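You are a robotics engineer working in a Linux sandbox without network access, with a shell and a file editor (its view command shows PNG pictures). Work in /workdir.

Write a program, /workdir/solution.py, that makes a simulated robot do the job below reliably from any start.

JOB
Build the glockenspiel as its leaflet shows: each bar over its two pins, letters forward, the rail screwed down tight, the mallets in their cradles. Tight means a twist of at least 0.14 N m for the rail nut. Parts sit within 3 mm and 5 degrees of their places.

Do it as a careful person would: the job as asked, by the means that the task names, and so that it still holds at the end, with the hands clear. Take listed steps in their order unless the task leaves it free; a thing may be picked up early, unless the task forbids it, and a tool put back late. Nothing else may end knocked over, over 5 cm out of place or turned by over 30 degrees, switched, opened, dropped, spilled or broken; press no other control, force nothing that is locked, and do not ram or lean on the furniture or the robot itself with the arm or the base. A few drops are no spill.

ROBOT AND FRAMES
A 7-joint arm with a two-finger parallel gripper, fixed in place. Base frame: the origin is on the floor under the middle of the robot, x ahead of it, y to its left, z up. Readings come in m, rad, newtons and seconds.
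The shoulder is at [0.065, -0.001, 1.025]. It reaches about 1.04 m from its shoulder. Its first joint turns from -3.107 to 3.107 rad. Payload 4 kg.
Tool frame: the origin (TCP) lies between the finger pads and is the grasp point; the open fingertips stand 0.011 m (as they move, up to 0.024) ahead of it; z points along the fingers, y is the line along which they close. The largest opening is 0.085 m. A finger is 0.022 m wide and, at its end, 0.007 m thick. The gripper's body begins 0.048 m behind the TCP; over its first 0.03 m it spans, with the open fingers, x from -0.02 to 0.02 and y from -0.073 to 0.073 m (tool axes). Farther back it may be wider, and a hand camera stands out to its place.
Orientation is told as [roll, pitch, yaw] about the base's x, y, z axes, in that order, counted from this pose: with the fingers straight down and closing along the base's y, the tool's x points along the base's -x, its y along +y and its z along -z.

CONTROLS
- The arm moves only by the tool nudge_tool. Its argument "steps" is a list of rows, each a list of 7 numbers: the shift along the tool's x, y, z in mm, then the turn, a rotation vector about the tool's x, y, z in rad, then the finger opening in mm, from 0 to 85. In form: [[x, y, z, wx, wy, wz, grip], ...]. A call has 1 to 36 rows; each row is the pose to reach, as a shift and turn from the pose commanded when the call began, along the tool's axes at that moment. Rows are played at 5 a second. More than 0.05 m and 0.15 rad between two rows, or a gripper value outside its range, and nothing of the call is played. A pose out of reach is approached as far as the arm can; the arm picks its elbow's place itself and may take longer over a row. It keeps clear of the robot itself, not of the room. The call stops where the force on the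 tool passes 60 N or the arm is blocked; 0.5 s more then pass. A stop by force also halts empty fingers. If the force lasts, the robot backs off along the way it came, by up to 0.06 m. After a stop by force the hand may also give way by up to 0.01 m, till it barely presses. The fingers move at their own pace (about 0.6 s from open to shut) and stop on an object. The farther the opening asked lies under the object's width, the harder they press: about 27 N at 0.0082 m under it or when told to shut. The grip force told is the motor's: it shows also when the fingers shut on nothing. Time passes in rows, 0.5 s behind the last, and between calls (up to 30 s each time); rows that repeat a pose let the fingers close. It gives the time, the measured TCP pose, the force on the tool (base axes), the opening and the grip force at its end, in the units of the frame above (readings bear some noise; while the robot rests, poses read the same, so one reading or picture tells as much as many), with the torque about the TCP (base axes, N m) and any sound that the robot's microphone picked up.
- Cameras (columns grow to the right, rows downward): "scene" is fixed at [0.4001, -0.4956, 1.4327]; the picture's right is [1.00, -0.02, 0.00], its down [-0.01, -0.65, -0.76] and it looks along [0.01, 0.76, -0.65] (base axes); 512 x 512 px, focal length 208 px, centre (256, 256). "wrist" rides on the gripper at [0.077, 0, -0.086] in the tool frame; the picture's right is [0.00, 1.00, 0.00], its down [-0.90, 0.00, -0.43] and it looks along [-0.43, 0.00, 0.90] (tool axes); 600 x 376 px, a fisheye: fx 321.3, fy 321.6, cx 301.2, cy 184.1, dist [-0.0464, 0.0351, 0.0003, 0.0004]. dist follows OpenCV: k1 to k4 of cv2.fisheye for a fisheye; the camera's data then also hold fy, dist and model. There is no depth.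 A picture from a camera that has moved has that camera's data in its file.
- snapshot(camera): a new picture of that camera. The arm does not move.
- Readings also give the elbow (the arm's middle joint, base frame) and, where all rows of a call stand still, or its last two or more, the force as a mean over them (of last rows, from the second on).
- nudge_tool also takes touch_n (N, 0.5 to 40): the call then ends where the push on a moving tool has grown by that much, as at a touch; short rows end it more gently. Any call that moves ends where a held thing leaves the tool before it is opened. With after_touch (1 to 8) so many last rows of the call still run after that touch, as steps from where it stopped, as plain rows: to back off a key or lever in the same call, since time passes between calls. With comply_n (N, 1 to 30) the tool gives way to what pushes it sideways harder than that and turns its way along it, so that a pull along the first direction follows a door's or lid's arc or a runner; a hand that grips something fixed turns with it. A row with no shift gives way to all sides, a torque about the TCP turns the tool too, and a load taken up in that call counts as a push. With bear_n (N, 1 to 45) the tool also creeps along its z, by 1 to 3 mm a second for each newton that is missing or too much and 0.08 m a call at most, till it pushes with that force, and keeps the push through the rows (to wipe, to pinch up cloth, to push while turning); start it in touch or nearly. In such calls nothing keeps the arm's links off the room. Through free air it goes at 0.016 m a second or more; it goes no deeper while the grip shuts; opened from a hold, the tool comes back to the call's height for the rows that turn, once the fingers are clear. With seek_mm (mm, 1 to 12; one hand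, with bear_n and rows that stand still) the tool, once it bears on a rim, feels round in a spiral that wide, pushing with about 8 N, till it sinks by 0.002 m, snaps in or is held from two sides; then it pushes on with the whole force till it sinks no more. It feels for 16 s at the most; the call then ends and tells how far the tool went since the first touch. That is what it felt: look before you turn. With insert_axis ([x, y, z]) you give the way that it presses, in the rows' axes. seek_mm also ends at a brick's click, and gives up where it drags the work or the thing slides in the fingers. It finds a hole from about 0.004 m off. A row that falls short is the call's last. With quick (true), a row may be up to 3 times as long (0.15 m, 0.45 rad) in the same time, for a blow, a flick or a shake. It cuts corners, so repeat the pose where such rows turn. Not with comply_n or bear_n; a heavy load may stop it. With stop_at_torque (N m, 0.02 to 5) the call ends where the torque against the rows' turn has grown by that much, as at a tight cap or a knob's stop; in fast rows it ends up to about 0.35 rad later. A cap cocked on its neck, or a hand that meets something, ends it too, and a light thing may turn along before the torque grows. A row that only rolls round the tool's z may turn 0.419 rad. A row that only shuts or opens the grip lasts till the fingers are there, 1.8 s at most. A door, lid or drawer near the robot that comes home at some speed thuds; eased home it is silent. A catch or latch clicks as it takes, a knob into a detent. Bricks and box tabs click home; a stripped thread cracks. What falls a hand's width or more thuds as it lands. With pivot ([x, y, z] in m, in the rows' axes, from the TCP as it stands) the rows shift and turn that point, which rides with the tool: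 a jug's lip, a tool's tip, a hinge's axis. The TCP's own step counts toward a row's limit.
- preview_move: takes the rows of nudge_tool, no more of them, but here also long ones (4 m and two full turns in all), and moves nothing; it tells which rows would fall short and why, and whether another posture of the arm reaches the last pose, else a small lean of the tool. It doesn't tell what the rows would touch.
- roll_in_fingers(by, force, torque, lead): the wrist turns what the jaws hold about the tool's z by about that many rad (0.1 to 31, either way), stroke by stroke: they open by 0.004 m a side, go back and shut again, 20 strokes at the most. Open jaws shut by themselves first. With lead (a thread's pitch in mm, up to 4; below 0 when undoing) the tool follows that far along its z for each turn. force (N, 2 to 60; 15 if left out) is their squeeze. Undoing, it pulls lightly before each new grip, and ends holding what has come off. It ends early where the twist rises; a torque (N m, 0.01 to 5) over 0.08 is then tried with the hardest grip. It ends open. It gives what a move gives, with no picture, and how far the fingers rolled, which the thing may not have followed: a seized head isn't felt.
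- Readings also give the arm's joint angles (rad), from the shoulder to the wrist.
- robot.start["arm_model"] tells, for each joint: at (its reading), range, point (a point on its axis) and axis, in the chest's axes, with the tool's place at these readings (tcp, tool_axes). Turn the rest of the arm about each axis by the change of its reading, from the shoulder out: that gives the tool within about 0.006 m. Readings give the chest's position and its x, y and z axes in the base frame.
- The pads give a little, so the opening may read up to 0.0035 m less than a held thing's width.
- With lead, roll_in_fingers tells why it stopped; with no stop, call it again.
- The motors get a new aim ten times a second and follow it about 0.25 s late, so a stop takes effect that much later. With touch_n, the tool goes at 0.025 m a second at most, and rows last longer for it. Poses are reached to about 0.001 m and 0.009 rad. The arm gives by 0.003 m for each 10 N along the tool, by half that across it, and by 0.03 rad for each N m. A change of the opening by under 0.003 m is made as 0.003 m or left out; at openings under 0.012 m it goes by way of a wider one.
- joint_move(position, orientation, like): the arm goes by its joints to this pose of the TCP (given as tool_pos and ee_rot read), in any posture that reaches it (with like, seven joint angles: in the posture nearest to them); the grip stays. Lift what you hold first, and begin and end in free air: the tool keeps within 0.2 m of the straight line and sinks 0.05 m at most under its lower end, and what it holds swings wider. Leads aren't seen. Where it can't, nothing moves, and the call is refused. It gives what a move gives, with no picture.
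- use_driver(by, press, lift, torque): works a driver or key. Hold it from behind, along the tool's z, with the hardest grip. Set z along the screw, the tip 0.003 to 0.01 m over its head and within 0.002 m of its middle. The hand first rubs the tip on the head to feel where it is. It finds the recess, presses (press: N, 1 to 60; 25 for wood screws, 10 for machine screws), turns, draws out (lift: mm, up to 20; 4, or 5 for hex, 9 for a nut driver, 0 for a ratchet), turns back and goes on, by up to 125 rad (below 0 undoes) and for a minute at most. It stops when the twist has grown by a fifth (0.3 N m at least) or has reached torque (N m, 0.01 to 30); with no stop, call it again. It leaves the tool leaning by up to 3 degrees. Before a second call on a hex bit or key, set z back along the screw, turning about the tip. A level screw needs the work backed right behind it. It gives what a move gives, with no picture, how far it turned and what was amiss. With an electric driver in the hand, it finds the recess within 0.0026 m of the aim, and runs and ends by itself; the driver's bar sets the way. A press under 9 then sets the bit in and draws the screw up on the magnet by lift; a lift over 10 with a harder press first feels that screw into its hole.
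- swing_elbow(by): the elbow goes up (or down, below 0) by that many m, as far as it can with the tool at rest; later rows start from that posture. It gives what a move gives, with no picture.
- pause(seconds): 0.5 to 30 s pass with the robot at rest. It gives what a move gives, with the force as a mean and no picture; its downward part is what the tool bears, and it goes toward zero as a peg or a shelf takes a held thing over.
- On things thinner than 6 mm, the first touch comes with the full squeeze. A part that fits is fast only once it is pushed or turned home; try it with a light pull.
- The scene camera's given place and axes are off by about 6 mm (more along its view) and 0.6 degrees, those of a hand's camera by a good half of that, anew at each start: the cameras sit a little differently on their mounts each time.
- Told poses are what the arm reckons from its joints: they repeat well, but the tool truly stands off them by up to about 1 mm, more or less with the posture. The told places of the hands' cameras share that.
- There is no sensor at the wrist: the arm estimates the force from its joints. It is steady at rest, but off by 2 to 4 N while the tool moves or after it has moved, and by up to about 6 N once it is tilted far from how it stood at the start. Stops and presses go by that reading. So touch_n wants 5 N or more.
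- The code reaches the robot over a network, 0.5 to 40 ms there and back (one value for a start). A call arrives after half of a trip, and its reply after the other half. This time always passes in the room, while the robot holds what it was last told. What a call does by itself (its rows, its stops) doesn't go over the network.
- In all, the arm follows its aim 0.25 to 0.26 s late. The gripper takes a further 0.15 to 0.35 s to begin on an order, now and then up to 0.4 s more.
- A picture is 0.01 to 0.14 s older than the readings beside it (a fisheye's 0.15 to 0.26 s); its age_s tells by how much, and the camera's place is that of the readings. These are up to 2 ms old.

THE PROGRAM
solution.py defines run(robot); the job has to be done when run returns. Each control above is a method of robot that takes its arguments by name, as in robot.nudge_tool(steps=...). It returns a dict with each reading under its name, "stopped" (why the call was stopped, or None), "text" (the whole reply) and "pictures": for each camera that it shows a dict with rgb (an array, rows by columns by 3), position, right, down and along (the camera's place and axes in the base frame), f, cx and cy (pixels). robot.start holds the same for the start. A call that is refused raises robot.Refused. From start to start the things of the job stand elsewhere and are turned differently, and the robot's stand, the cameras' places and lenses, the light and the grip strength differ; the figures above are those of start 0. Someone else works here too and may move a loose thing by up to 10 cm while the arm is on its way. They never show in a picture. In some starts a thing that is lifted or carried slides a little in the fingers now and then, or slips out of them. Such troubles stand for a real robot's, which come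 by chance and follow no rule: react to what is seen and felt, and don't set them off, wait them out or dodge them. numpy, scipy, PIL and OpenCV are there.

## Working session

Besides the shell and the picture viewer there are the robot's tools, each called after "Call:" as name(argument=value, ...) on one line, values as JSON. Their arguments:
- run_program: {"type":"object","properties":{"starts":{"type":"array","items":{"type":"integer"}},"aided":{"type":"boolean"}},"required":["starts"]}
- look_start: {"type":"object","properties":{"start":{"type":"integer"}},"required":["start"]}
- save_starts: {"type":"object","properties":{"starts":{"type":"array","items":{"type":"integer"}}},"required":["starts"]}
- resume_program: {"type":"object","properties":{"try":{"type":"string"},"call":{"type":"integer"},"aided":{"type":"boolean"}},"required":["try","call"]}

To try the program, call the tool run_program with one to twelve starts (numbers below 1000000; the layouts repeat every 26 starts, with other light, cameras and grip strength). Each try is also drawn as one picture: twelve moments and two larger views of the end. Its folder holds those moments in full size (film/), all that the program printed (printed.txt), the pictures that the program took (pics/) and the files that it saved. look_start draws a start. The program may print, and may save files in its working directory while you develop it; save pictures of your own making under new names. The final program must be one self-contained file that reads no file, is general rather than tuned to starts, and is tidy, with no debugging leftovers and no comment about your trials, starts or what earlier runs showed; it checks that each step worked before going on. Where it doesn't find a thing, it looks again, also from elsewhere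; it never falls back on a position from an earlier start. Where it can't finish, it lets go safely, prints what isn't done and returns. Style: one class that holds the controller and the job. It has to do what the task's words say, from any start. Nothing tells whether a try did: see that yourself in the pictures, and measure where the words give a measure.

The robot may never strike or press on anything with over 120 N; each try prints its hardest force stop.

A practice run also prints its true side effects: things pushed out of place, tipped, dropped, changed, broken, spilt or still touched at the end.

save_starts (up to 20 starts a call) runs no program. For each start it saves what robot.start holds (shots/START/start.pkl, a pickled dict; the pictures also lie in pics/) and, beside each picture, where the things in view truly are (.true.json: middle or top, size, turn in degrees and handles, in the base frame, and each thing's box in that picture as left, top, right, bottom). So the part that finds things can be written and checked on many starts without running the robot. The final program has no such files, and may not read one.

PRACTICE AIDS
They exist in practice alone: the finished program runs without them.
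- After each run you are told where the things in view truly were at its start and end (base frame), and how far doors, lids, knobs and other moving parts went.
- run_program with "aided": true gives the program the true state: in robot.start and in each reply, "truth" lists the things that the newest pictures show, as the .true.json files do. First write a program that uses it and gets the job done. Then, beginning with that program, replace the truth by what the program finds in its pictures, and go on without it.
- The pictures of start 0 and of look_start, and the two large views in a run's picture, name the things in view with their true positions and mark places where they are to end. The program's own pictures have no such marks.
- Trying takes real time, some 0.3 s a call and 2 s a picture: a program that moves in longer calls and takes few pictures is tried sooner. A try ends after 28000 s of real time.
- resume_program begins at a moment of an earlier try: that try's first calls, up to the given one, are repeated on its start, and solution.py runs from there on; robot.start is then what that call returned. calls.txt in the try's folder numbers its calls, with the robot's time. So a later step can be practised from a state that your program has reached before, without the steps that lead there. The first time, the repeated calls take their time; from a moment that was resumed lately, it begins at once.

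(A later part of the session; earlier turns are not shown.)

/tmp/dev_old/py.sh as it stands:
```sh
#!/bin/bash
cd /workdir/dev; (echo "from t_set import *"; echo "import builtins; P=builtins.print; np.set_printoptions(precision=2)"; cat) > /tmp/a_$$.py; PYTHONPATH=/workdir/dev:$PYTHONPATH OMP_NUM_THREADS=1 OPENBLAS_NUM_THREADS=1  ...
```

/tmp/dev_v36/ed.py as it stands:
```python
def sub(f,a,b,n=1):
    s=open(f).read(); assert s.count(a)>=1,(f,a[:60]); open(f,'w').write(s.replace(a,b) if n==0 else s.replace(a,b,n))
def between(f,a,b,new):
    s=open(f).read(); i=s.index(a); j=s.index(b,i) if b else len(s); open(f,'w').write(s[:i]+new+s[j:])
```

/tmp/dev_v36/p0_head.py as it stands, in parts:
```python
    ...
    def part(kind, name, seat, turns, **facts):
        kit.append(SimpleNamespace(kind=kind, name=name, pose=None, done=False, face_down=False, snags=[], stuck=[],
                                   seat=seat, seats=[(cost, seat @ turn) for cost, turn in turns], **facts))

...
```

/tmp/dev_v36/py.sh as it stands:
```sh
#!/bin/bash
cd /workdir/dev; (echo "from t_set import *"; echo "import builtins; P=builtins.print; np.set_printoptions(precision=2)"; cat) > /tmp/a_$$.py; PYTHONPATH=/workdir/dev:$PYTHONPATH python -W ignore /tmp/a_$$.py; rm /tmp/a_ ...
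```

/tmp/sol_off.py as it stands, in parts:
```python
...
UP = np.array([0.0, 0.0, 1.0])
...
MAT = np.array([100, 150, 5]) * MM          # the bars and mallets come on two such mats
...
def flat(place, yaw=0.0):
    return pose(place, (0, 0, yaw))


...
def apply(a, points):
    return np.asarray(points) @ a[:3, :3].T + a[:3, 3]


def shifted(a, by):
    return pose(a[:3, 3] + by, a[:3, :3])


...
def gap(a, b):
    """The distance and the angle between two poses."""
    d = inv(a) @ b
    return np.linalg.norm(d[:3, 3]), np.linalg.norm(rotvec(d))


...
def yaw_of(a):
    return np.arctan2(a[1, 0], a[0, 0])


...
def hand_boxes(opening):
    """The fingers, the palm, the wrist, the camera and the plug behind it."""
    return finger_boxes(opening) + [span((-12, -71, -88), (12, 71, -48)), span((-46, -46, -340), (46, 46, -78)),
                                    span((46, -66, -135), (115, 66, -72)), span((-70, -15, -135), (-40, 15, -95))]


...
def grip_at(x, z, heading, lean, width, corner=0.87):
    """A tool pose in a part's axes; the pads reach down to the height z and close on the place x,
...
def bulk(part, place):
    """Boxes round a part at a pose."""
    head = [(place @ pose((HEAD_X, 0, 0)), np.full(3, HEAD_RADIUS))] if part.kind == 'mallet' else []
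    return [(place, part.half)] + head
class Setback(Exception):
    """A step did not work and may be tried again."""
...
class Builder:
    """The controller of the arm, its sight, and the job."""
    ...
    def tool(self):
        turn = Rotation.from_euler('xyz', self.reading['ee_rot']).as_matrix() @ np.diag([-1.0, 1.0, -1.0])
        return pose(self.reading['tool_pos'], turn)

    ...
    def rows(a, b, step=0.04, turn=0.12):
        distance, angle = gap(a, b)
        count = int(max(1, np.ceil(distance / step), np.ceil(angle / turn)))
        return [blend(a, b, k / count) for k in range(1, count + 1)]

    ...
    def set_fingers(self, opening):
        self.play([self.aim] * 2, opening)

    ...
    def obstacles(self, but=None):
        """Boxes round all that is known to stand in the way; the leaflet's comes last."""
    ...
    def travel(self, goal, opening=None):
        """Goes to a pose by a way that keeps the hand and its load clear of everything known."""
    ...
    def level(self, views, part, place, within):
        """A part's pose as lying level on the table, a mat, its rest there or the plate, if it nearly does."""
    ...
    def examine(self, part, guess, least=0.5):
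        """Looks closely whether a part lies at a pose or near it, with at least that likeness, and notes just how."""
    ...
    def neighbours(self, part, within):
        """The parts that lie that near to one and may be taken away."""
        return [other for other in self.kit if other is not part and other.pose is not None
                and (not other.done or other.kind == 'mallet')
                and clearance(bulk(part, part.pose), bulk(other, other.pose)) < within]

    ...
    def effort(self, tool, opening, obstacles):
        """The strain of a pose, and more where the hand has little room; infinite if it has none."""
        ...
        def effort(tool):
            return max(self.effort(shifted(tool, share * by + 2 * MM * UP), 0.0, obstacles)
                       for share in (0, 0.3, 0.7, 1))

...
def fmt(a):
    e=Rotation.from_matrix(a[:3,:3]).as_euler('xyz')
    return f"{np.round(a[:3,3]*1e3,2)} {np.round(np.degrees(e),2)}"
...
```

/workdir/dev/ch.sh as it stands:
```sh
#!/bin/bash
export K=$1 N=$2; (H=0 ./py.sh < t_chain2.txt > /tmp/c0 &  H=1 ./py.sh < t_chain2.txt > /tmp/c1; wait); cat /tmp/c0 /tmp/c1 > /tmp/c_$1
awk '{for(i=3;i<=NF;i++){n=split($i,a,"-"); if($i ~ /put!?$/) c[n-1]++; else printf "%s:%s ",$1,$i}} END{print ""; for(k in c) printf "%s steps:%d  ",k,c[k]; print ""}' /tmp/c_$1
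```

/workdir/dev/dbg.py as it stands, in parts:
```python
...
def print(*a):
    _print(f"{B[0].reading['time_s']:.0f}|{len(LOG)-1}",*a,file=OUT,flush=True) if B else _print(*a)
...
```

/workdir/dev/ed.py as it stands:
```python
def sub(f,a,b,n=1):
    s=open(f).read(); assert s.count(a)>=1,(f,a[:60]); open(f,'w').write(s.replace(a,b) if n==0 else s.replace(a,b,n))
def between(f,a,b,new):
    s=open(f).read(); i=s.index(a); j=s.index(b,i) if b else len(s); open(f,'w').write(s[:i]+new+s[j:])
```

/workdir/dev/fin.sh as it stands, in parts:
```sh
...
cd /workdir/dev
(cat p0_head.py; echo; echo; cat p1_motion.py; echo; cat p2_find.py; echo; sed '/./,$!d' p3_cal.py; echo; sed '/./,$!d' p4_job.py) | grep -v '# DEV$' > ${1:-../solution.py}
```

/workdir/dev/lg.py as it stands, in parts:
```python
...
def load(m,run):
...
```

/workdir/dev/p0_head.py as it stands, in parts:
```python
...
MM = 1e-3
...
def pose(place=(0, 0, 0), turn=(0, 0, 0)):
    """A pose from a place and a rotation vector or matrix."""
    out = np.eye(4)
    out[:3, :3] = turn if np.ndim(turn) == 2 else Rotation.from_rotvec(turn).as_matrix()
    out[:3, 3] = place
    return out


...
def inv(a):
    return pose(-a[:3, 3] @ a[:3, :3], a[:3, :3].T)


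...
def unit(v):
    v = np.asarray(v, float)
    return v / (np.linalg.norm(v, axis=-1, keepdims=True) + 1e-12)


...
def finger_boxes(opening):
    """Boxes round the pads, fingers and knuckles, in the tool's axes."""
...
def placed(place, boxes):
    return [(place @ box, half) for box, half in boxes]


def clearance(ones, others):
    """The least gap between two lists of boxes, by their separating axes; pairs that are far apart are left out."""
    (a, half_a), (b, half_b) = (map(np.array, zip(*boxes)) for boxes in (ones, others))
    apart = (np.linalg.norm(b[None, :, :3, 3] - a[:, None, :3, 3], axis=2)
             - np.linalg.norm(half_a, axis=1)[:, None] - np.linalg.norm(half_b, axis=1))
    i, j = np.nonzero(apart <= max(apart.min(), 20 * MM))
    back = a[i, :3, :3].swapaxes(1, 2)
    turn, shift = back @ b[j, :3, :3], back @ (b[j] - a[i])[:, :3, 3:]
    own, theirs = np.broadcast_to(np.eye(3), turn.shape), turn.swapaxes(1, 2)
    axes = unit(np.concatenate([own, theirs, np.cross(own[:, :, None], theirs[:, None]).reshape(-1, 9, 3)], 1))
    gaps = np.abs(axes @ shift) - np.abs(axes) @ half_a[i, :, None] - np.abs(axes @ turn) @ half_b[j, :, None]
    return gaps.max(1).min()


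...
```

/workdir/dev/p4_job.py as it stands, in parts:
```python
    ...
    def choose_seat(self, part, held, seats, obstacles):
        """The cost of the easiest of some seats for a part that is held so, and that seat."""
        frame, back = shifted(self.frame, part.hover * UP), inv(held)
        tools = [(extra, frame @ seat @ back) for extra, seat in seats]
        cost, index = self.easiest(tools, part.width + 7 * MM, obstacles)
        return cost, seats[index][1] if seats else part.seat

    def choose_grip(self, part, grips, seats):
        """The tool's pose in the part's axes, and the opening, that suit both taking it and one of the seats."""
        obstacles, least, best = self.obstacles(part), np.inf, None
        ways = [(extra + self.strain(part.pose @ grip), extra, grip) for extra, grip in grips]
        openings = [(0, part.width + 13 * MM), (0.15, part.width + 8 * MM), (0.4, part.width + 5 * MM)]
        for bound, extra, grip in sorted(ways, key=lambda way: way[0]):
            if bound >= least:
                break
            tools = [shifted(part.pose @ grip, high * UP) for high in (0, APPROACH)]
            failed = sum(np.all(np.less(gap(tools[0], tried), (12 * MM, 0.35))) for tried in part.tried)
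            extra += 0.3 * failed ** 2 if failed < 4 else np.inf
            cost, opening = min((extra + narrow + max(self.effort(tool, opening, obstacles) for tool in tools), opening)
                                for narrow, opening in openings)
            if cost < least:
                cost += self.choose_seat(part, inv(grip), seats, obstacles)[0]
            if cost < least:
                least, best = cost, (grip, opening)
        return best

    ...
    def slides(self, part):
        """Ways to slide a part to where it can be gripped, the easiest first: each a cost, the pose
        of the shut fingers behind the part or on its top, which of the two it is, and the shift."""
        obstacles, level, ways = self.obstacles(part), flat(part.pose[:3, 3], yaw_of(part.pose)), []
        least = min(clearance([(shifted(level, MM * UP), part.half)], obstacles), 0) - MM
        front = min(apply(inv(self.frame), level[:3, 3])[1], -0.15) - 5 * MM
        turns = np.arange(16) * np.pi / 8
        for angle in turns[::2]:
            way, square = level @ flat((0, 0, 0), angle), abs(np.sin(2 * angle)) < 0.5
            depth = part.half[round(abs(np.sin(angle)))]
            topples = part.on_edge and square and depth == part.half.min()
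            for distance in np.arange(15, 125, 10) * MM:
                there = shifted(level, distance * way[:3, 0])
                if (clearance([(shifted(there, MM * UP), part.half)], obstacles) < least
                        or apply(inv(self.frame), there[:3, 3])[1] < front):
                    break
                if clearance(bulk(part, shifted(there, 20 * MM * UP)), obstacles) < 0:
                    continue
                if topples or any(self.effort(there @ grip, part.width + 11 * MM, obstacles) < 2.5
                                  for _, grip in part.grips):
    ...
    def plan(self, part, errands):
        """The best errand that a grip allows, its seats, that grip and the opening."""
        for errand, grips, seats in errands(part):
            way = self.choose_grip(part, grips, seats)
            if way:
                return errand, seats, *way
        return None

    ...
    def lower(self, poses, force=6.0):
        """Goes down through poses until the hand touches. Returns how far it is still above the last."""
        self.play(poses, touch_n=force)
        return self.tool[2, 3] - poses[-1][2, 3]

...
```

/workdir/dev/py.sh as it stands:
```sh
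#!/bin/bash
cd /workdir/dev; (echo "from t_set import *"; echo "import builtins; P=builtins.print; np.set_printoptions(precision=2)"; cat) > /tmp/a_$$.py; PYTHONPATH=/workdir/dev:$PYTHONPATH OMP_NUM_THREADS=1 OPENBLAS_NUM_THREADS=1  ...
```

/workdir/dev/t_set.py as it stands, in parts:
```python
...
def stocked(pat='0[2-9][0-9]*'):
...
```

```bash
cd /workdir/dev; python - <<'E'
from ed import *
sub('p0_head.py',"""    axes = unit(np.concatenate([own, theirs, np.cross(own[:, :, None], theirs[:, None]).reshape(-1, 9, 3)], 1))
""","""    crossed = np.cross(own[:, :, None], theirs[:, None]).reshape(-1, 9, 3) + 1e-7  # parallel edges give any axis
    axes = unit(np.concatenate([own, theirs, crossed], 1))
""")
sub('p4_job.py',"""            if cost < least:
                cost += self.choose_seat(part, inv(grip), seats, obstacles)[0]
            if cost < least:
                least, best = cost, (grip, opening)
""","""            if cost < least and clearance(placed(tools[0], finger_boxes(part.width)), obstacles) > -1.5 * MM:
                cost += self.choose_seat(part, inv(grip), seats, obstacles)[0]
                if cost < least:
                    least, best = cost, (grip, opening)
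""")
E
(cat t_146.txt; cat <<'E'
for tr in ((198,200,202),(213,215,217)):
    b.close_views=lambda *a:[W(c) for c in tr]
    ok=b.examine(p,g); g=p.pose
    P(tr,ok,fmt(inv(mat)@p.pose),p.face_down,p.on_edge)
    pl=b.plan(p,b.errands)
    if pl: P('  plan',pl[0].__name__,fmt(inv(mat)@p.pose@pl[2]),pl[3])
    else:
        for w in b.slides(p): P('  slide',round(w[0],2),fmt(inv(mat)@w[1]),w[2],w[3]@mat[:3,:3]*1e3)
E
) | ./py.sh; time ./ch.sh bar 12
```

```text
pink bar examined [-337.21  -12.36    7.5 ] [-0.   -0.   -3.19] [0.95] 
(198, 200, 202) True [-24.83  -8.71   7.5 ] [  0.     0.   179.21] True False
  slide 0.48 [43.26 -4.65 30.2 ] [180.     0.    89.21] False [-51.     0.71   0.  ]
  slide 1.14 [-92.93 -12.77  30.2 ] [180.     0.    89.21] False [100.99  -1.4    0.  ]
  slide 1.3 [-24.83  -8.71  34.2 ] [-180.      0.    111.71] True [-14.64  15.05   0.  ]
  slide 1.33 [-24.83  -8.71  34.2 ] [180.     0.   111.71] True [ 0.29 21.    0.  ]
  slide 1.35 [-24.83  -8.71  34.2 ] [180.     0.   111.71] True [22.22 21.61  0.  ]
  slide 1.57 [-24.83  -8.71  34.2 ] [180.     0.   111.71] True [-51.     0.71   0.  ]
  slide 1.97 [-24.83  -8.71  34.2 ] [180.     0.   111.71] True [100.99  -1.4    0.  ]
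pink bar examined [-337.44  -27.54    7.5 ] [ -0.    -0.   177.77] [0.   0.93 0.93] 
(213, 215, 217) True [-24.42 -23.89   7.5 ] [  -0.     -0.   -179.83] True False
  plan lay_down [-68.11 -24.02  31.37] [ 180.    -17.19 -179.83] 0.038000000000000006
start88:-STUCK[-186,-133,2,np.int64(5),90] start71:-STUCK[-186,-13,2,np.int64(0),89] start68:D-STUCK[199,16,2,np.int64(6),89] 
1 steps:203  2 steps:27  3 steps:70  4 steps:9  
real	3m26.590s
user	6m9.193s
sys	0m0.214s
```

```bash
cd /workdir/dev; ./ch.sh nut 6; ./ch.sh mallet 6; ./ch.sh rail 4
```

```text
start75:-STUCK[280,328,6,np.int64(10),-26] start67:-STUCK[91,38,18,np.int64(10),91] start87:D-STUCK[-88,18,18,np.int64(9),-36] start79:-STUCK[101,43,18,np.int64(10),168] start74:-STUCK[-115,22,18,np.int64(9),35] 
1 steps:98  2 steps:2  3 steps:30  4 steps:20  5 steps:1  
start73:-STUCK[-68,-44,21,np.int64(12),11] start67:-STUCK[-78,-29,21,np.int64(12),2] start91:-STUCK[-48,-38,21,np.int64(12),8] start91:-STUCK[-41,-46,21,np.int64(12),-2] start89:-STUCK[58,-26,21,np.int64(11),-3] start79:-STUCK[9,-36,21,np.int64(11),5] start76:-STUCK[12,42,21,np.int64(11),-2] start74:-STUCK[58,-23,21,np.int64(11),1] start68:-STUCK[45,-28,21,np.int64(11),10] 
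1 steps:137  2 steps:10  
start92:-STUCK[-12,28,16,8,-173] start77:-STUCK[27,23,16,8,-172] start75:-STUCK[19,104,16,8,179] start75:-STUCK[-8,123,4,8,179] start83:-STUCK[69,128,16,8,171] start81:-STUCK[31,37,16,8,-177] start70:-STUCK[-43,-28,19,8,-174] start70:-STUCK[11,-37,16,8,-175] 
1 steps:95  2 steps:1  
```

```bash
cd /workdir/dev; ./py.sh <<'E'
for k,(run,b,L) in enumerate(stocked()):
    F=inv(b.frame); P(run[-7:],[ (np.round((F@mat)[:2,3]*1e3).astype(int).tolist(), round(np.degrees(yaw_of(F@mat)))) for mat in b.mats],'rail',np.round((F@b.kit[8].pose)[:2,3]*1e3), round(np.degrees(yaw_of(F@b.kit[8].pose))) , 'leaf', np.round((F@b.leaflet)[:2,3]*1e3))
E
```

```text
start92 [([-288, -14], 3), ([308, -2], 4)] rail [  15. -145.] -175 leaf [ 38. 182.]
start91 [([-301, -61], 3), ([306, -45], 12)] rail [  12. -208.] 178 leaf [-10. 138.]
start90 [([-295, 20], -2), ([302, -26], -4)] rail [  -2. -151.] 175 leaf [ 37. 194.]
start89 [([-308, -55], 2), ([315, -44], 1)] rail [  39. -177.] 173 leaf [ -7. 143.]
start88 [([-307, -32], 0), ([279, -8], 0)] rail [ -10. -197.] 176 leaf [-10. 171.]
start87 [([-318, -40], -2), ([291, -53], -3)] rail [ -14. -166.] -178 leaf [ 24. 168.]
start86 [([-301, -70], 4), ([287, -27], 4)] rail [  -7. -211.] -178 leaf [-54. 139.]
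start85 [([-290, -11], 1), ([311, -39], -14)] rail [   2. -149.] 175 leaf [ 78. 189.]
start84 [([-302, -62], 1), ([320, -31], 8)] rail [  17. -185.] 173 leaf [ 24. 155.]
start83 [([-308, -26], -1), ([330, 16], -1)] rail [ -22. -165.] 175 leaf [ -0. 174.]
start82 [([-313, -3], -6), ([306, -80], -7)] rail [ -44. -180.] 180 leaf [107. 148.]
start81 [([-289, -47], 6), ([305, -30], 8)] rail [  18. -170.] -175 leaf [ 11. 155.]
start80 [([-304, -71], 4), ([292, -26], 4)] rail [  24. -157.] -177 leaf [-27. 163.]
start79 [([-292, -27], 2), ([284, 0], 0)] rail [   6. -157.] -178 leaf [ -3. 170.]
start77 [([-302, -62], -1), ([306, -17], 13)] rail [ -18. -158.] -172 leaf [ 10. 161.]
start76 [([-292, -107], 4), ([315, -21], 4)] rail [  32. -189.] 177 leaf [-37. 131.]
start75 [([-298, -13], -4), ([322, -33], -1)] rail [ -20. -171.] 172 leaf [-14. 173.]
start74 [([-309, -65], 3), ([300, -23], 8)] rail [ -21. -157.] 178 leaf [ 49. 156.]
start73 [([-320, 4], -2), ([327, 28], -3)] rail [  28. -163.] 179 leaf [  0. 176.]
start72 [([-301, -70], 8), ([298, 18], 5)] rail [   5. -180.] -175 leaf [  8. 182.]
start71 [([-307, -45], 4), ([283, -61], 0)] rail [  43. -240.] -179 leaf [ 36. 134.]
start70 [([-291, 0], -3), ([288, -16], -5)] rail [ -18. -158.] -180 leaf [ 25. 187.]
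start69 [([-302, -29], -5), ([303, -48], -9)] rail [   4. -161.] 176 leaf [  2. 162.]
start68 [([-312, -4], -2), ([317, -51], 0)] rail [  26. -198.] 176 leaf [ 58. 143.]
start67 [([-286, -12], 1), ([323, -24], 0)] rail [   8. -196.] 179 leaf [ 20. 169.]
start78 [([-300, -45], -1), ([297, -47], 5)] rail [ -11. -183.] 177 leaf [ 35. 126.]
```

```bash
cd /workdir/dev; python - <<'E'
s=open('t_chain2.txt').read()
s=s.replace("u=rng.uniform(); xy=(A*(1-u)+Z*u)[:2,3]+rng.normal(size=2)*0.04; yaw=yaw_of(A)+rng.normal()*{'bar':0.7,'rail':0.2,'nut':3,'mallet':0.3}[K]",
"xy=apply(b.frame,(rng.choice([-1,1])*rng.uniform(0.17,0.21),rng.uniform(-0.12,0.06),0))[:2]; yaw=yaw_of(A)+rng.normal()*0.1")
s=s.replace("for z in (0,5,12,15,32,42)","for z in (0,)")
open('t_chan.txt','w').write(s)
E
cat > cn.sh <<'E'
#!/bin/bash
export K=$1 N=$2; (H=0 ./py.sh < t_chan.txt > /tmp/c0 &  H=1 ./py.sh < t_chan.txt > /tmp/c1; wait); cat /tmp/c0 /tmp/c1 > /tmp/c_$1
awk '{for(i=3;i<=NF;i++){n=split($i,a,"-"); if($i ~ /put!?$/) c[n-1]++; else printf "%s:%s ",$1,$i}} END{print ""; for(k in c) printf "%s steps:%d  ",k,c[k]; print ""}' /tmp/c_$1 | sed 's/np.int64//g'
E
chmod +x cn.sh; time ./cn.sh bar 4; head -12 /tmp/c_bar | cut -c1-200
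```

```text
start92:-STUCK[193,-66,2,(7),92] start88:D-STUCK[-190,52,2,(7),88] start86:-STUCK[-190,17,2,(5),96] start86:D-STUCK[-181,-39,2,(3),92] start86:-STUCK[-182,-100,2,(0),96] start84:-STUCK[183,22,2,(6),84] start80:-STUCK[-194,8,2,(5),92] start77:-STUCK[-187,0,2,(0),90] start77:D-STUCK[-184,-69,2,(0),86] start75:-STUCK[-182,-19,2,(0),88] start71:-STUCK[-188,-5,2,(7),95] start71:D-STUCK[-187,-6,2,(3),91] start69:D-STUCK[179,-86,2,(0),82] start69:-STUCK[-177,57,2,(3),89] start91:-STUCK[-175,-47,2,(5),89] start79:-STUCK[-181,60,2,(7),92] start79:-STUCK[-177,45,2,(7),91] start76:D-STUCK[192,49,2,(3),95] start72:-STUCK[-187,-40,2,(5),100] start72:-STUCK[-190,-29,2,(3),100] start72:-STUCK[177,37,2,(6),95] start70:-STUCK[-179,-62,2,(3),89] start70:-STUCK[-174,-36,2,(5),90] start70:D-STUCK[-175,-50,2,(7),90] start70:-STUCK[-178,-38,2,(5),89] start68:-STUCK[-179,9,2,(6),95] start78:-STUCK[-179,-54,2,(5),90] start78:-STUCK[182,-87,2,(5),93] start78:D-STUCK[-181,-105,2,(7),85] start78:-STUCK[187,-91,2,(7),95] 
1 steps:31  2 steps:25  3 steps:9  4 steps:9  
start92 14 -put -slide-put D-lay_-tip_-put -STUCK[193,-66,2,np.int64(7),92]
start90 25 -slide-put -slide-put D-slide-lay_-tip_-put -slide-put
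start88 10 -slide-put -put D-STUCK[-190,52,2,np.int64(7),88] -slide-put
start86 9 -STUCK[-190,17,2,np.int64(5),96] -put D-STUCK[-181,-39,2,np.int64(3),92] -STUCK[-182,-100,2,np.int64(0),96]
start84 10 -STUCK[183,22,2,np.int64(6),84] -put D-lay_-tip_-put -slide-put!
start82 9 -slide-put -put D-slide-lay_-tip_-put -put
start80 8 -put -STUCK[-194,8,2,np.int64(5),92] D-slide-lay_-tip_-put -put
start77 5 -STUCK[-187,0,2,np.int64(0),90] -put D-STUCK[-184,-69,2,np.int64(0),86] -put
start75 12 -put -STUCK[-182,-19,2,np.int64(0),88] D-lay_-tip_-lay_-put -slide-put
start73 6 -put -put D-lay_-tip_-put -slide-put
start71 14 -STUCK[-188,-5,2,np.int64(7),95] -slide-put D-STUCK[-187,-6,2,np.int64(3),91] -put
start69 11 -slide-put -put D-STUCK[179,-86,2,np.int64(0),82] -STUCK[-177,57,2,np.int64(3),89]
real	2m35.865s
user	5m7.426s
sys	0m0.174s
```

```bash
cd /workdir/dev; cat > t_why.txt <<'E'
import re
m.print=lambda *a:None
C={}
for l in open('/tmp/c_bar'):
    for x in re.findall(r'STUCK\[(.*?)\]',l.replace('np.int64(','').replace(')','')): C.setdefault(l.split()[0],[]).append(list(map(int,x.split(','))))
pickle.dump(C,open('/tmp/chan.pkl','wb'))
for k,(run,b,L) in enumerate(stocked()):
    keep=[p.pose for p in b.kit]
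    for x,y,z,i,yaw in C.get(run[-7:],[]):
        p=b.kit[i]
        for j,q in enumerate(b.kit): q.pose=keep[j]; q.done=j<i; q.tried=[]; q.face_down=False
        p.pose=level=b.frame@flat((x*MM,y*MM,2.5*MM),np.radians(yaw)); ob=b.obstacles(p)
        names=['table']+[q.name[:4] for q in b.kit if q.pose is not None and q is not p for _ in bulk(q,q.pose)]+['mat','slat','slat','post','post']*2+['plate']+['fr']*100
        out=[]
        for d in (-level[:3,0],level[:3,0],-b.frame[:3,1],b.frame[:3,1]):
            r='far'
            for dist in np.arange(15,205,10):
                there=shifted(level,dist*MM*d); c=[clearance([(shifted(there,MM*UP),p.half)],[o]) for o in ob]
                if min(c)<-MM: r=('leaf' if np.argmin(c)==len(c)-1 else names[np.argmin(c)])+str(dist); break
                if apply(inv(b.frame),there[:3,3])[1]<-0.155: r='front'+str(dist); break
                if any(b.effort(there@g,p.width+11*MM,ob)<2.5 for _,g in p.grips): r='OK'+str(dist); break
            out.append(r)
        P(run[-2:],x,y,i,yaw,out)
E
./py.sh < t_why.txt
```

```text
92 193 -66 7 92 ['righ65', 'OK175', 'OK55', 'mat85']
91 -175 -47 5 89 ['front115', 'leaf125', 'front115', 'leaf125']
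88 -190 52 7 88 ['mat105', 'OK35', 'far', 'OK35']
86 -190 17 5 96 ['rail175', 'OK35', 'mat55', 'OK35']
86 -181 -39 3 92 ['rail115', 'OK95', 'mat115', 'leaf105']
86 -182 -100 0 96 ['rail45', 'mat95', 'rail45', 'OK145']
84 183 22 6 84 ['plate65', 'mat25', 'OK95', 'OK45']
80 -194 8 5 92 ['mat55', 'OK45', 'mat35', 'OK45']
79 -181 60 7 92 ['OK195', 'OK35', 'mat75', 'OK35']
79 -177 45 7 91 ['OK185', 'OK45', 'mat155', 'OK45']
77 -187 0 0 90 ['rail105', 'OK55', 'rail105', 'OK55']
77 -184 -69 0 86 ['mat65', 'OK125', 'rail55', 'OK125']
76 192 49 3 95 ['OK185', 'OK25', 'OK115', 'OK25']
75 -182 -19 0 88 ['rail55', 'OK95', 'rail55', 'mat55']
72 -187 -40 5 100 ['rail95', 'OK95', 'mat35', 'OK85']
72 -190 -29 3 100 ['rail105', 'mat55', 'mat15', 'OK85']
72 177 37 6 95 ['OK135', 'plate15', 'OK115', 'OK85']
71 -188 -5 7 95 ['OK145', 'far', 'mat145', 'leaf165']
71 -187 -6 3 91 ['OK135', 'far', 'mat115', 'leaf165']
70 -179 -62 3 89 ['rail25', 'mat55', 'rail25', 'mat35']
70 -174 -36 5 90 ['rail65', 'mat95', 'rail65', 'mat95']
70 -175 -50 7 90 ['rail55', 'mat95', 'rail55', 'mat95']
70 -178 -38 5 89 ['rail65', 'mat55', 'rail65', 'mat35']
69 179 -86 0 82 ['rail15', 'OK145', 'rail15', 'plate35']
69 -177 57 3 89 ['OK135', 'OK15', 'OK125', 'OK15']
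68 -179 9 6 95 ['plate35', 'OK95', 'OK85', 'OK95']
78 -179 -54 5 90 ['rail65', 'leaf125', 'rail65', 'leaf125']
78 182 -87 5 93 ['front75', 'leaf165', 'front75', 'mat65']
78 -181 -105 7 85 ['front55', 'plate65', 'front55', 'leaf185']
78 187 -91 7 95 ['front65', 'plate135', 'front65', 'mat25']
```

```bash
cd /workdir/dev; cat > t_why2.txt <<'E'
m.print=lambda *a:None
C=pickle.load(open('/tmp/chan.pkl','rb'))
for k,(run,b,L) in enumerate(stocked()):
    keep=[p.pose for p in b.kit]
    for x,y,z,i,yaw in C.get(run[-7:],[]):
        if run[-2:] not in ('88','79','77','69'): continue
        p=b.kit[i]
        for j,q in enumerate(b.kit): q.pose=keep[j]; q.done=j<i; q.tried=[]; q.face_down=False
        p.pose=level=b.frame@flat((x*MM,y*MM,2.5*MM),np.radians(yaw)); ob=b.obstacles(p)
        e0=m.Builder.easiest_push; log=[]
        def ep(way,by,spots,turns,obst):
            r=e0(b,way,by,spots,turns,obst); tool=way@pose(spots[0])@grip_at(0,0,0,0,0.0)
            log.append((np.round(by@b.frame[:3,:2]*1e3).tolist(),round(r[0],2),[round(1e3*clearance(placed(shifted(tool,s*by+2*MM*UP),hand_boxes(0.)),o),1) for o in (ob[:-1],ob[-1:]) for s in (0,1)])); return r
        b.easiest_push=ep
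        P(run[-2:],x,y,i,yaw,len(b.slides(p)),str(log).replace('np.float64',''))
E
./py.sh < t_why2.txt
```

```text
88 -190 52 7 88 0 []
79 -181 60 7 92 0 []
79 -177 45 7 91 0 []
77 -187 0 0 90 0 []
77 -184 -69 0 86 0 []
69 179 -86 0 82 0 []
69 -177 57 3 89 0 []
```

```bash
cd /workdir/dev; python - <<'E'
from ed import *
f='p4_job.py'
sub(f,"""        front = min(apply(inv(self.frame), level[:3, 3])[1], -0.15) - 5 * MM
        turns = np.arange(16) * np.pi / 8
        for angle in turns[::2]:
""","""        nearest = sorted(self.mats, key=lambda mat: gap(mat, level)[0])[:1]
        on_table = [level[:3, 3], *(apply(mat, (0, 30 * MM - MAT[1], 0)) for mat in nearest)]
        front = min(*apply(inv(self.frame), on_table)[:, 1], -0.15) - 5 * MM
        turns = np.arange(16) * np.pi / 8
        for angle in (*turns[::2], -0.08, 0.08, np.pi - 0.08, np.pi + 0.08):
""")
sub(f,"np.arange(15, 125, 10) * MM","np.arange(15, 185, 10) * MM")
for g in ('t_chan.txt','t_chain2.txt'):
    sub(g,"        if not w: return 'STUCK'\n","""        if not w:
            for o in b.neighbours(p,0.1):
                q,o.pose=o.pose,None
                if b.plan(p,b.errands) or b.slides(p): return 'aside'+o.kind[:3]
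                o.pose=q
            return 'STUCK'
""")
E
time ./cn.sh bar 4; cat /tmp/c_bar | tr ' ' '\n' | grep -o 'aside...' | sort | uniq -c
```

```text
1 steps:31  2 steps:40  3 steps:16  4 steps:13  5 steps:3  6 steps:1  
      3 asidemal
      5 asiderai
real	4m21.554s
user	8m21.440s
sys	0m0.196s
```

```bash
cd /workdir/dev; cat > chan.py <<'E'
_put=Builder.put; LEFT={}; RNG=np.random.default_rng(int(time.time()))
def _channel(self,part,seats):
    if part.kind=='bar':
        if not LEFT: LEFT.update({self.kit[i].name:1 for i in RNG.choice(8,3,replace=False)})
        if LEFT.get(part.name):
            LEFT[part.name]=0
            side=np.sign(apply(inv(self.frame),part.pose[:3,3])[0]); y=RNG.uniform(-0.08,0.02)
            mat=min(self.mats,key=lambda q:gap(q,part.pose)[0]); edge=apply(inv(self.frame),apply(mat,(-side*0.1,apply(inv(mat)@self.frame,(side*0.18,y,0))[1],0)))[0]
            x=(side*0.16+edge)/2; yaw=np.pi/2+yaw_of(inv(self.frame)@mat)/2
            goal=self.frame@flat((x,y,0.02),yaw)@inv(self.held)
            self.travel(shifted(goal,0.04*UP)); self.lower(self.rows(self.aim,goal,0.004)); self.set_fingers(0.034); self.part=None
            part.pose=self.tool@self.held; print('CHANNEL',part.name,round(x*1e3),round(y*1e3),round(edge*1e3))
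            raise Setback('TEST DROP')
    return _put(self,part,seats)
Builder.put=_channel
E
./mk.sh p4_job.py dbg.py chan.py; cat an.sh; cat tl.sh
```

```text
#!/bin/bash
for r in /workdir/runs/$1; do f=$r/dev.txt; [ -f $f ] || f=$r/printed.txt; echo "== $(basename $r)"; grep -E "The |Stopped|SHORT|LAG|FLIP|screw|Not done|Trace|Error" $f | sed "s/ 0.0 \(0.0 \)*/ .. /g; s/the arm stopped on its way: //; s/; the commanded.*//" | cut -c1-${2:-150} | awk -F'|' '{k=$2; sub(/^[0-9]+ /,"",k); if(k!=p) print; p=k}'; done
#!/bin/bash
# tl.sh RUN from to [width]
awk -F'|' -v a=${2:-0} -v b=${3:-9999} '{split($2,x," "); if (x[1]>=a && x[1]<=b) print $2}' /workdir/runs/$1/dev.txt | grep -v "   frame\|  hold\|ELBOW\|gripped" | sed 's/  */ /g; s/\[ /[/g; s/ 0.0 \(0.0 \)*/ .. /g; s/\([0-9][0-9]\)\.[0-9]*/\1/g; s/-0\. /0 /g; s/the arm stopped on its way: //' | cut -c1-${4:-130}
```

Call:
run_program(starts=[70,78,91,86,71,72])

```text
start 70: the program ran to its end; ended at 1549 s after 915 calls; force stops 0; side effects: none; picture: runs/070_start70/film.png
truly, at the start (base frame, m): glockenspiel frame middle [0.55, 0.362, 0.756], turned -42.0 degrees; tone bar middle [0.311, 0.496, 0.742], turned -45.0 degrees; tone bar middle [0.76, 0.058, 0.742], turned -48.0 degrees; tone bar middle [0.655, 0.173, 0.742], turned -48.0 degrees; tone bar middle [0.237, 0.569, 0.742], turned -45.0 degrees; tone bar middle [0.69, 0.135, 0.742], turned -48.0 degrees; tone bar middle [0.347, 0.459, 0.742], turned -45.0 degrees; tone bar middle [0.725, 0.096, 0.742], turned -48.0 degrees; tone bar middle [0.274, 0.532, 0.742], turned -45.0 degrees; keeper rail middle [0.431, 0.256, 0.729], turned -42.0 degrees; mallet middle [0.422, 0.639, 0.744], turned -45.0 degrees; mallet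 middle [0.844, 0.234, 0.744], turned -48.0 degrees; rail nut middle [0.434, 0.518, 0.736], turned 57.0 degrees; patch lead middle [0.828, -0.108, 0.728]; parts rest middle [0.752, 0.156, 0.738], turned -48.0 degrees
truly, at the end (base frame, m): glockenspiel frame middle [0.549, 0.363, 0.756], turned -42.0 degrees; tone bar middle [0.486, 0.455, 0.759], turned -42.0 degrees; tone bar middle [0.511, 0.436, 0.759], turned -42.0 degrees; tone bar middle [0.535, 0.417, 0.759], turned -42.0 degrees; tone bar middle [0.558, 0.396, 0.759], turned -42.0 degrees; tone bar middle [0.584, 0.378, 0.759], turned -42.0 degrees; tone bar middle [0.607, 0.358, 0.759], turned -42.0 degrees; tone bar middle [0.631, 0.338, 0.759], turned -43.0 degrees; tone bar middle [0.655, 0.318, 0.759], turned -42.0 degrees; keeper rail middle [0.594, 0.413, 0.772], turned -42.0 degrees; mallet middle [0.49, 0.292, 0.751], turned -42.0 degrees; mallet middle [0.508, 0.312, 0.751], turned -42.0 degrees; rail nut middle [0.486, 0.511, 0.782], turned 21.0 degrees; rail nut middle [0.703, 0.315, 0.782], turned 119.0 degrees; parts rest middle [0.754, 0.156, 0.738], turned -47.0 degrees; parts rest middle [0.335, 0.557, 0.738], turned -45.0 degrees
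truly, parts that move: c six piano key turns from 0 (shut) to 3 (open) degrees: -0 at the start, -0 to -0 on the way, -0 at the end; a sharp five piano key turns from 0 (shut) to 3 (open) degrees: -0 at the start, -0 to -0 on the way, -0 at the end; b five piano key turns from 0 (shut) to 3 (open) degrees: -0 at the start, -0 to -0 on the way, -0 at the end
left []

start 78: the program ran to its end; ended at 1204 s after 738 calls; force stops 0; side effects: none; picture: runs/070_start78/film.png
truly, at the start (base frame, m): glockenspiel frame middle [0.569, 0.305, 0.756], turned -45.0 degrees; tone bar middle [0.301, 0.427, 0.742], turned -46.0 degrees; tone bar middle [0.763, -0.037, 0.742], turned -41.0 degrees; tone bar middle [0.645, 0.065, 0.742], turned -41.0 degrees; tone bar middle [0.229, 0.502, 0.742], turned -46.0 degrees; tone bar middle [0.684, 0.031, 0.742], turned -41.0 degrees; tone bar middle [0.337, 0.389, 0.742], turned -46.0 degrees; tone bar middle [0.724, -0.003, 0.742], turned -41.0 degrees; tone bar middle [0.265, 0.464, 0.742], turned -46.0 degrees; keeper rail middle [0.43, 0.184, 0.729], turned -48.0 degrees; mallet middle [0.416, 0.568, 0.744], turned -46.0 degrees; mallet middle [0.825, 0.148, 0.744], turned -41.0 degrees; rail nut middle [0.323, 0.537, 0.736], turned -44.0 degrees; c six piano key middle [0.086, 0.676, 0.794], turned to -0.0 degrees (shut 0.0, open 3.0); parts rest middle [0.327, 0.487, 0.738], turned -46.0 degrees; b five piano key middle [0.064, 0.684, 0.794], turned to -0.0 degrees (shut 0.0, open 3.0)
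truly, at the end (base frame, m): glockenspiel frame middle [0.569, 0.305, 0.756], turned -45.0 degrees; tone bar middle [0.512, 0.401, 0.759], turned -45.0 degrees; tone bar middle [0.536, 0.38, 0.759], turned -45.0 degrees; tone bar middle [0.558, 0.36, 0.759], turned -45.0 degrees; tone bar middle [0.582, 0.338, 0.759], turned -46.0 degrees; tone bar middle [0.604, 0.317, 0.759], turned -46.0 degrees; tone bar middle [0.628, 0.297, 0.759], turned -45.0 degrees; tone bar middle [0.65, 0.277, 0.759], turned -45.0 degrees; tone bar middle [0.673, 0.255, 0.759], turned -46.0 degrees; keeper rail middle [0.617, 0.353, 0.772], turned -46.0 degrees; mallet middle [0.508, 0.237, 0.751], turned -45.0 degrees; mallet middle [0.525, 0.257, 0.751], turned -45.0 degrees; rail nut middle [0.515, 0.457, 0.782], turned -66.0 degrees; rail nut middle [0.72, 0.249, 0.782], turned 139.0 degrees; glockenspiel leaflet middle [0.752, 0.436, 0.858], turned -45.0 degrees; parts rest middle [0.744, 0.06, 0.738], turned -41.0 degrees
truly, parts that move: c six piano key turns from 0 (shut) to 3 (open) degrees: -0 at the start, -0 to -0 on the way, -0 at the end; b five piano key turns from 0 (shut) to 3 (open) degrees: -0 at the start, -0 to -0 on the way, -0 at the end; a sharp five piano key turns from 0 (shut) to 3 (open) degrees: -0 at the start, -0 to -0 on the way, -0 at the end
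left []

start 91: the program ran to its end; ended at 1282 s after 761 calls; force stops 0; side effects: none; picture: runs/070_start91/film.png
truly, at the start (base frame, m): glockenspiel frame middle [0.581, 0.23, 0.756], turned -48.0 degrees; tone bar middle [0.31, 0.354, 0.742], turned -45.0 degrees; tone bar middle [0.778, -0.122, 0.742], turned -37.0 degrees; tone bar middle [0.653, -0.029, 0.742], turned -37.0 degrees; tone bar middle [0.237, 0.428, 0.742], turned -45.0 degrees; tone bar middle [0.694, -0.06, 0.742], turned -37.0 degrees; tone bar middle [0.347, 0.317, 0.742], turned -45.0 degrees; tone bar middle [0.736, -0.091, 0.742], turned -37.0 degrees; tone bar middle [0.274, 0.391, 0.742], turned -45.0 degrees; keeper rail middle [0.434, 0.084, 0.729], turned -50.0 degrees; mallet middle [0.422, 0.498, 0.744], turned -45.0 degrees; mallet middle [0.826, 0.067, 0.744], turned -37.0 degrees; rail nut middle [0.465, 0.549, 0.731], turned -92.0 degrees; parts rest middle [0.334, 0.415, 0.738], turned -45.0 degrees; parts rest middle [0.751, -0.027, 0.738], turned -37.0 degrees; glockenspiel leaflet middle [0.746, 0.397, 0.858], turned -46.0 degrees
truly, at the end (base frame, m): glockenspiel frame middle [0.579, 0.23, 0.756], turned -48.0 degrees; tone bar middle [0.526, 0.329, 0.759], turned -48.0 degrees; tone bar middle [0.548, 0.307, 0.759], turned -48.0 degrees; tone bar middle [0.57, 0.286, 0.759], turned -48.0 degrees; tone bar middle [0.592, 0.263, 0.759], turned -47.0 degrees; tone bar middle [0.614, 0.242, 0.759], turned -48.0 degrees; tone bar middle [0.637, 0.22, 0.759], turned -48.0 degrees; tone bar middle [0.659, 0.199, 0.759], turned -48.0 degrees; tone bar middle [0.68, 0.176, 0.759], turned -48.0 degrees; keeper rail middle [0.629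, 0.275, 0.772], turned -48.0 degrees; mallet middle [0.514, 0.166, 0.751], turned -48.0 degrees; mallet middle [0.533, 0.184, 0.751], turned -48.0 degrees; rail nut middle [0.532, 0.384, 0.782], turned -116.0 degrees; rail nut middle [0.727, 0.167, 0.782], turned 113.0 degrees; glockenspiel leaflet middle [0.746, 0.397, 0.858], turned -46.0 degrees; parts rest middle [0.334, 0.415, 0.738], turned -45.0 degrees
truly, parts that move: c six piano key turns from 0 (shut) to 3 (open) degrees: -0 at the start, -0 to -0 on the way, -0 at the end; a sharp five piano key turns from 0 (shut) to 3 (open) degrees: -0 at the start, -0 to -0 on the way, -0 at the end; b five piano key turns from 0 (shut) to 3 (open) degrees: -0 at the start, -0 to -0 on the way, -0 at the end
left []

start 86: the program ran to its end; ended at 1429 s after 868 calls; force stops 0; side effects: none; picture: runs/070_start86/film.png
truly, at the start (base frame, m): glockenspiel frame middle [0.655, 0.303, 0.756], turned -49.0 degrees; tone bar middle [0.381, 0.425, 0.742], turned -45.0 degrees; tone bar middle [0.835, -0.029, 0.742], turned -45.0 degrees; tone bar middle [0.725, 0.081, 0.742], turned -45.0 degrees; tone bar middle [0.308, 0.498, 0.742], turned -45.0 degrees; tone bar middle [0.762, 0.044, 0.742], turned -45.0 degrees; tone bar middle [0.418, 0.388, 0.742], turned -45.0 degrees; tone bar middle [0.798, 0.008, 0.742], turned -45.0 degrees; tone bar middle [0.344, 0.462, 0.742], turned -45.0 degrees; keeper rail middle [0.491, 0.171, 0.729], turned -47.0 degrees; mallet middle [0.493, 0.568, 0.744], turned -45.0 degrees; mallet middle [0.91, 0.151, 0.744], turned -45.0 degrees; rail nut middle [0.267, 0.511, 0.731], turned -71.0 degrees; c six piano key middle [0.157, 0.676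, 0.794], turned to -0.0 degrees (shut 0.0, open 3.0); b five piano key middle [0.135, 0.684, 0.794], turned to -0.0 degrees (shut 0.0, open 3.0); a five piano key middle [0.118, 0.702, 0.794], turned to -0.0 degrees (shut 0.0, open 3.0)
truly, at the end (base frame, m): glockenspiel frame middle [0.653, 0.304, 0.756], turned -50.0 degrees; tone bar middle [0.603, 0.403, 0.759], turned -50.0 degrees; tone bar middle [0.624, 0.381, 0.759], turned -50.0 degrees; tone bar middle [0.645, 0.359, 0.759], turned -50.0 degrees; tone bar middle [0.666, 0.336, 0.759], turned -50.0 degrees; tone bar middle [0.688, 0.314, 0.759], turned -50.0 degrees; tone bar middle [0.709, 0.291, 0.759], turned -50.0 degrees; tone bar middle [0.731, 0.269, 0.759], turned -50.0 degrees; tone bar middle [0.751, 0.245, 0.759], turned -49.0 degrees; keeper rail middle [0.703, 0.347, 0.772], turned -50.0 degrees; mallet middle [0.586, 0.241, 0.751], turned -50.0 degrees; mallet middle [0.606, 0.258, 0.751], turned -50.0 degrees; rail nut middle [0.61, 0.459, 0.782], turned -127.0 degrees; rail nut middle [0.798, 0.235, 0.782], turned -143.0 degrees; parts rest middle [0.406, 0.486, 0.738], turned -45.0 degrees; glockenspiel leaflet middle [0.795, 0.504, 0.858], turned -45.0 degrees
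truly, parts that move: c six piano key turns from 0 (shut) to 3 (open) degrees: -0 at the start, -0 to -0 on the way, -0 at the end; b five piano key turns from 0 (shut) to 3 (open) degrees: -0 at the start, -0 to -0 on the way, -0 at the end; a five piano key turns from 0 (shut) to 3 (open) degrees: -0 at the start, -0 to -0 on the way, -0 at the end; a sharp five piano key turns from 0 (shut) to 3 (open) degrees: -0 at the start, -0 to -0 on the way, -0 at the end
left []

start 71: the program ran to its end; ended at 1473 s after 848 calls; force stops 0; side effects: none; picture: runs/070_start71/film.png
truly, at the start (base frame, m): glockenspiel frame middle [0.559, 0.28, 0.756], turned -45.0 degrees; tone bar middle [0.29, 0.402, 0.742], turned -41.0 degrees; tone bar middle [0.731, -0.059, 0.742], turned -45.0 degrees; tone bar middle [0.62, 0.05, 0.742], turned -45.0 degrees; tone bar middle [0.211, 0.47, 0.742], turned -41.0 degrees; tone bar middle [0.657, 0.014, 0.742], turned -45.0 degrees; tone bar middle [0.329, 0.368, 0.742], turned -41.0 degrees; tone bar middle [0.694, -0.023, 0.742], turned -45.0 degrees; tone bar middle [0.25, 0.436, 0.742], turned -41.0 degrees; keeper rail middle [0.421, 0.079, 0.729], turned 136.0 degrees; mallet middle [0.391, 0.553, 0.744], turned -41.0 degrees; mallet middle [0.805, 0.122, 0.744], turned -45.0 degrees; rail nut middle [0.396, 0.148, 0.731], turned -91.0 degrees; rail nut middle [0.873, 0.211, 0.731], turned -42.0 degrees; parts rest middle [0.309, 0.464, 0.738], turned -41.0 degrees; glockenspiel leaflet middle [0.744, 0.421, 0.858], turned -43.0 degrees
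truly, at the end (base frame, m): glockenspiel frame middle [0.558, 0.281, 0.756], turned -45.0 degrees; tone bar middle [0.5, 0.376, 0.759], turned -44.0 degrees; tone bar middle [0.524, 0.356, 0.759], turned -44.0 degrees; tone bar middle [0.547, 0.335, 0.759], turned -44.0 degrees; tone bar middle [0.57, 0.314, 0.759], turned -44.0 degrees; tone bar middle [0.593, 0.294, 0.759], turned -44.0 degrees; tone bar middle [0.616, 0.273, 0.759], turned -45.0 degrees; tone bar middle [0.639, 0.253, 0.759], turned -45.0 degrees; tone bar middle [0.662, 0.232, 0.759], turned -45.0 degrees; keeper rail middle [0.605, 0.329, 0.772], turned 135.0 degrees; mallet middle [0.498, 0.213, 0.751], turned -45.0 degrees; mallet middle [0.515, 0.232, 0.751], turned -45.0 degrees; rail nut middle [0.502, 0.431, 0.782], turned -126.0 degrees; rail nut middle [0.71, 0.226, 0.782], turned -52.0 degrees; parts rest middle [0.719, 0.039, 0.738], turned -45.0 degrees; glockenspiel leaflet middle [0.745, 0.427, 0.858], turned -42.0 degrees
truly, parts that move: a sharp five piano key turns from 0 (shut) to 3 (open) degrees: -0 at the start, -0 to -0 on the way, -0 at the end; b five piano key turns from 0 (shut) to 3 (open) degrees: -0 at the start, -0 to -0 on the way, -0 at the end; c six piano key turns from 0 (shut) to 3 (open) degrees: -0 at the start, -0 to -0 on the way, -0 at the end; f sharp five piano key turns from 0 (shut) to 3 (open) degrees: -0 at the start, -0 to -0 on the way, -0 at the end
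left []

start 72: the program ran to its end; ended at 1202 s after 732 calls; force stops 0; side effects: none; picture: runs/070_start72/film.png
truly, at the start (base frame, m): glockenspiel frame middle [0.557, 0.355, 0.756], turned -50.0 degrees; tone bar middle [0.289, 0.479, 0.742], turned -42.0 degrees; tone bar middle [0.774, 0.041, 0.742], turned -46.0 degrees; tone bar middle [0.665, 0.152, 0.742], turned -46.0 degrees; tone bar middle [0.212, 0.549, 0.742], turned -42.0 degrees; tone bar middle [0.701, 0.115, 0.742], turned -46.0 degrees; tone bar middle [0.328, 0.444, 0.742], turned -42.0 degrees; tone bar middle [0.738, 0.078, 0.742], turned -46.0 degrees; tone bar middle [0.251, 0.514, 0.742], turned -42.0 degrees; keeper rail middle [0.422, 0.235, 0.729], turned -45.0 degrees; mallet middle [0.394, 0.627, 0.744], turned -42.0 degrees; mallet middle [0.851, 0.22, 0.744], turned -46.0 degrees; rail nut middle [0.529, 0.67, 0.731], turned -74.0 degrees; rail nut middle [0.627, 0.021, 0.731], turned -51.0 degrees; parts rest middle [0.31, 0.541, 0.738], turned -42.0 degrees
truly, at the end (base frame, m): glockenspiel frame middle [0.557, 0.354, 0.756], turned -50.0 degrees; tone bar middle [0.508, 0.454, 0.759], turned -50.0 degrees; tone bar middle [0.529, 0.431, 0.759], turned -50.0 degrees; tone bar middle [0.551, 0.409, 0.759], turned -50.0 degrees; tone bar middle [0.571, 0.386, 0.759], turned -51.0 degrees; tone bar middle [0.592, 0.364, 0.759], turned -50.0 degrees; tone bar middle [0.614, 0.342, 0.759], turned -50.0 degrees; tone bar middle [0.634, 0.318, 0.759], turned -50.0 degrees; tone bar middle [0.655, 0.294, 0.759], turned -50.0 degrees; keeper rail middle [0.609, 0.397, 0.772], turned -50.0 degrees; mallet middle [0.489, 0.293, 0.751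], turned -50.0 degrees; mallet middle [0.509, 0.31, 0.751], turned -50.0 degrees; rail nut middle [0.516, 0.51, 0.782], turned -84.0 degrees; rail nut middle [0.702, 0.285, 0.782], turned -60.0 degrees; parts rest middle [0.31, 0.541, 0.738], turned -42.0 degrees; parts rest middle [0.763, 0.139, 0.738], turned -46.0 degrees
truly, parts that move: b five piano key turns from 0 (shut) to 3 (open) degrees: -0 at the start, -0 to -0 on the way, -0 at the end; c six piano key turns from 0 (shut) to 3 (open) degrees: -0 at the start, -0 to -0 on the way, -0 at the end
left []
```

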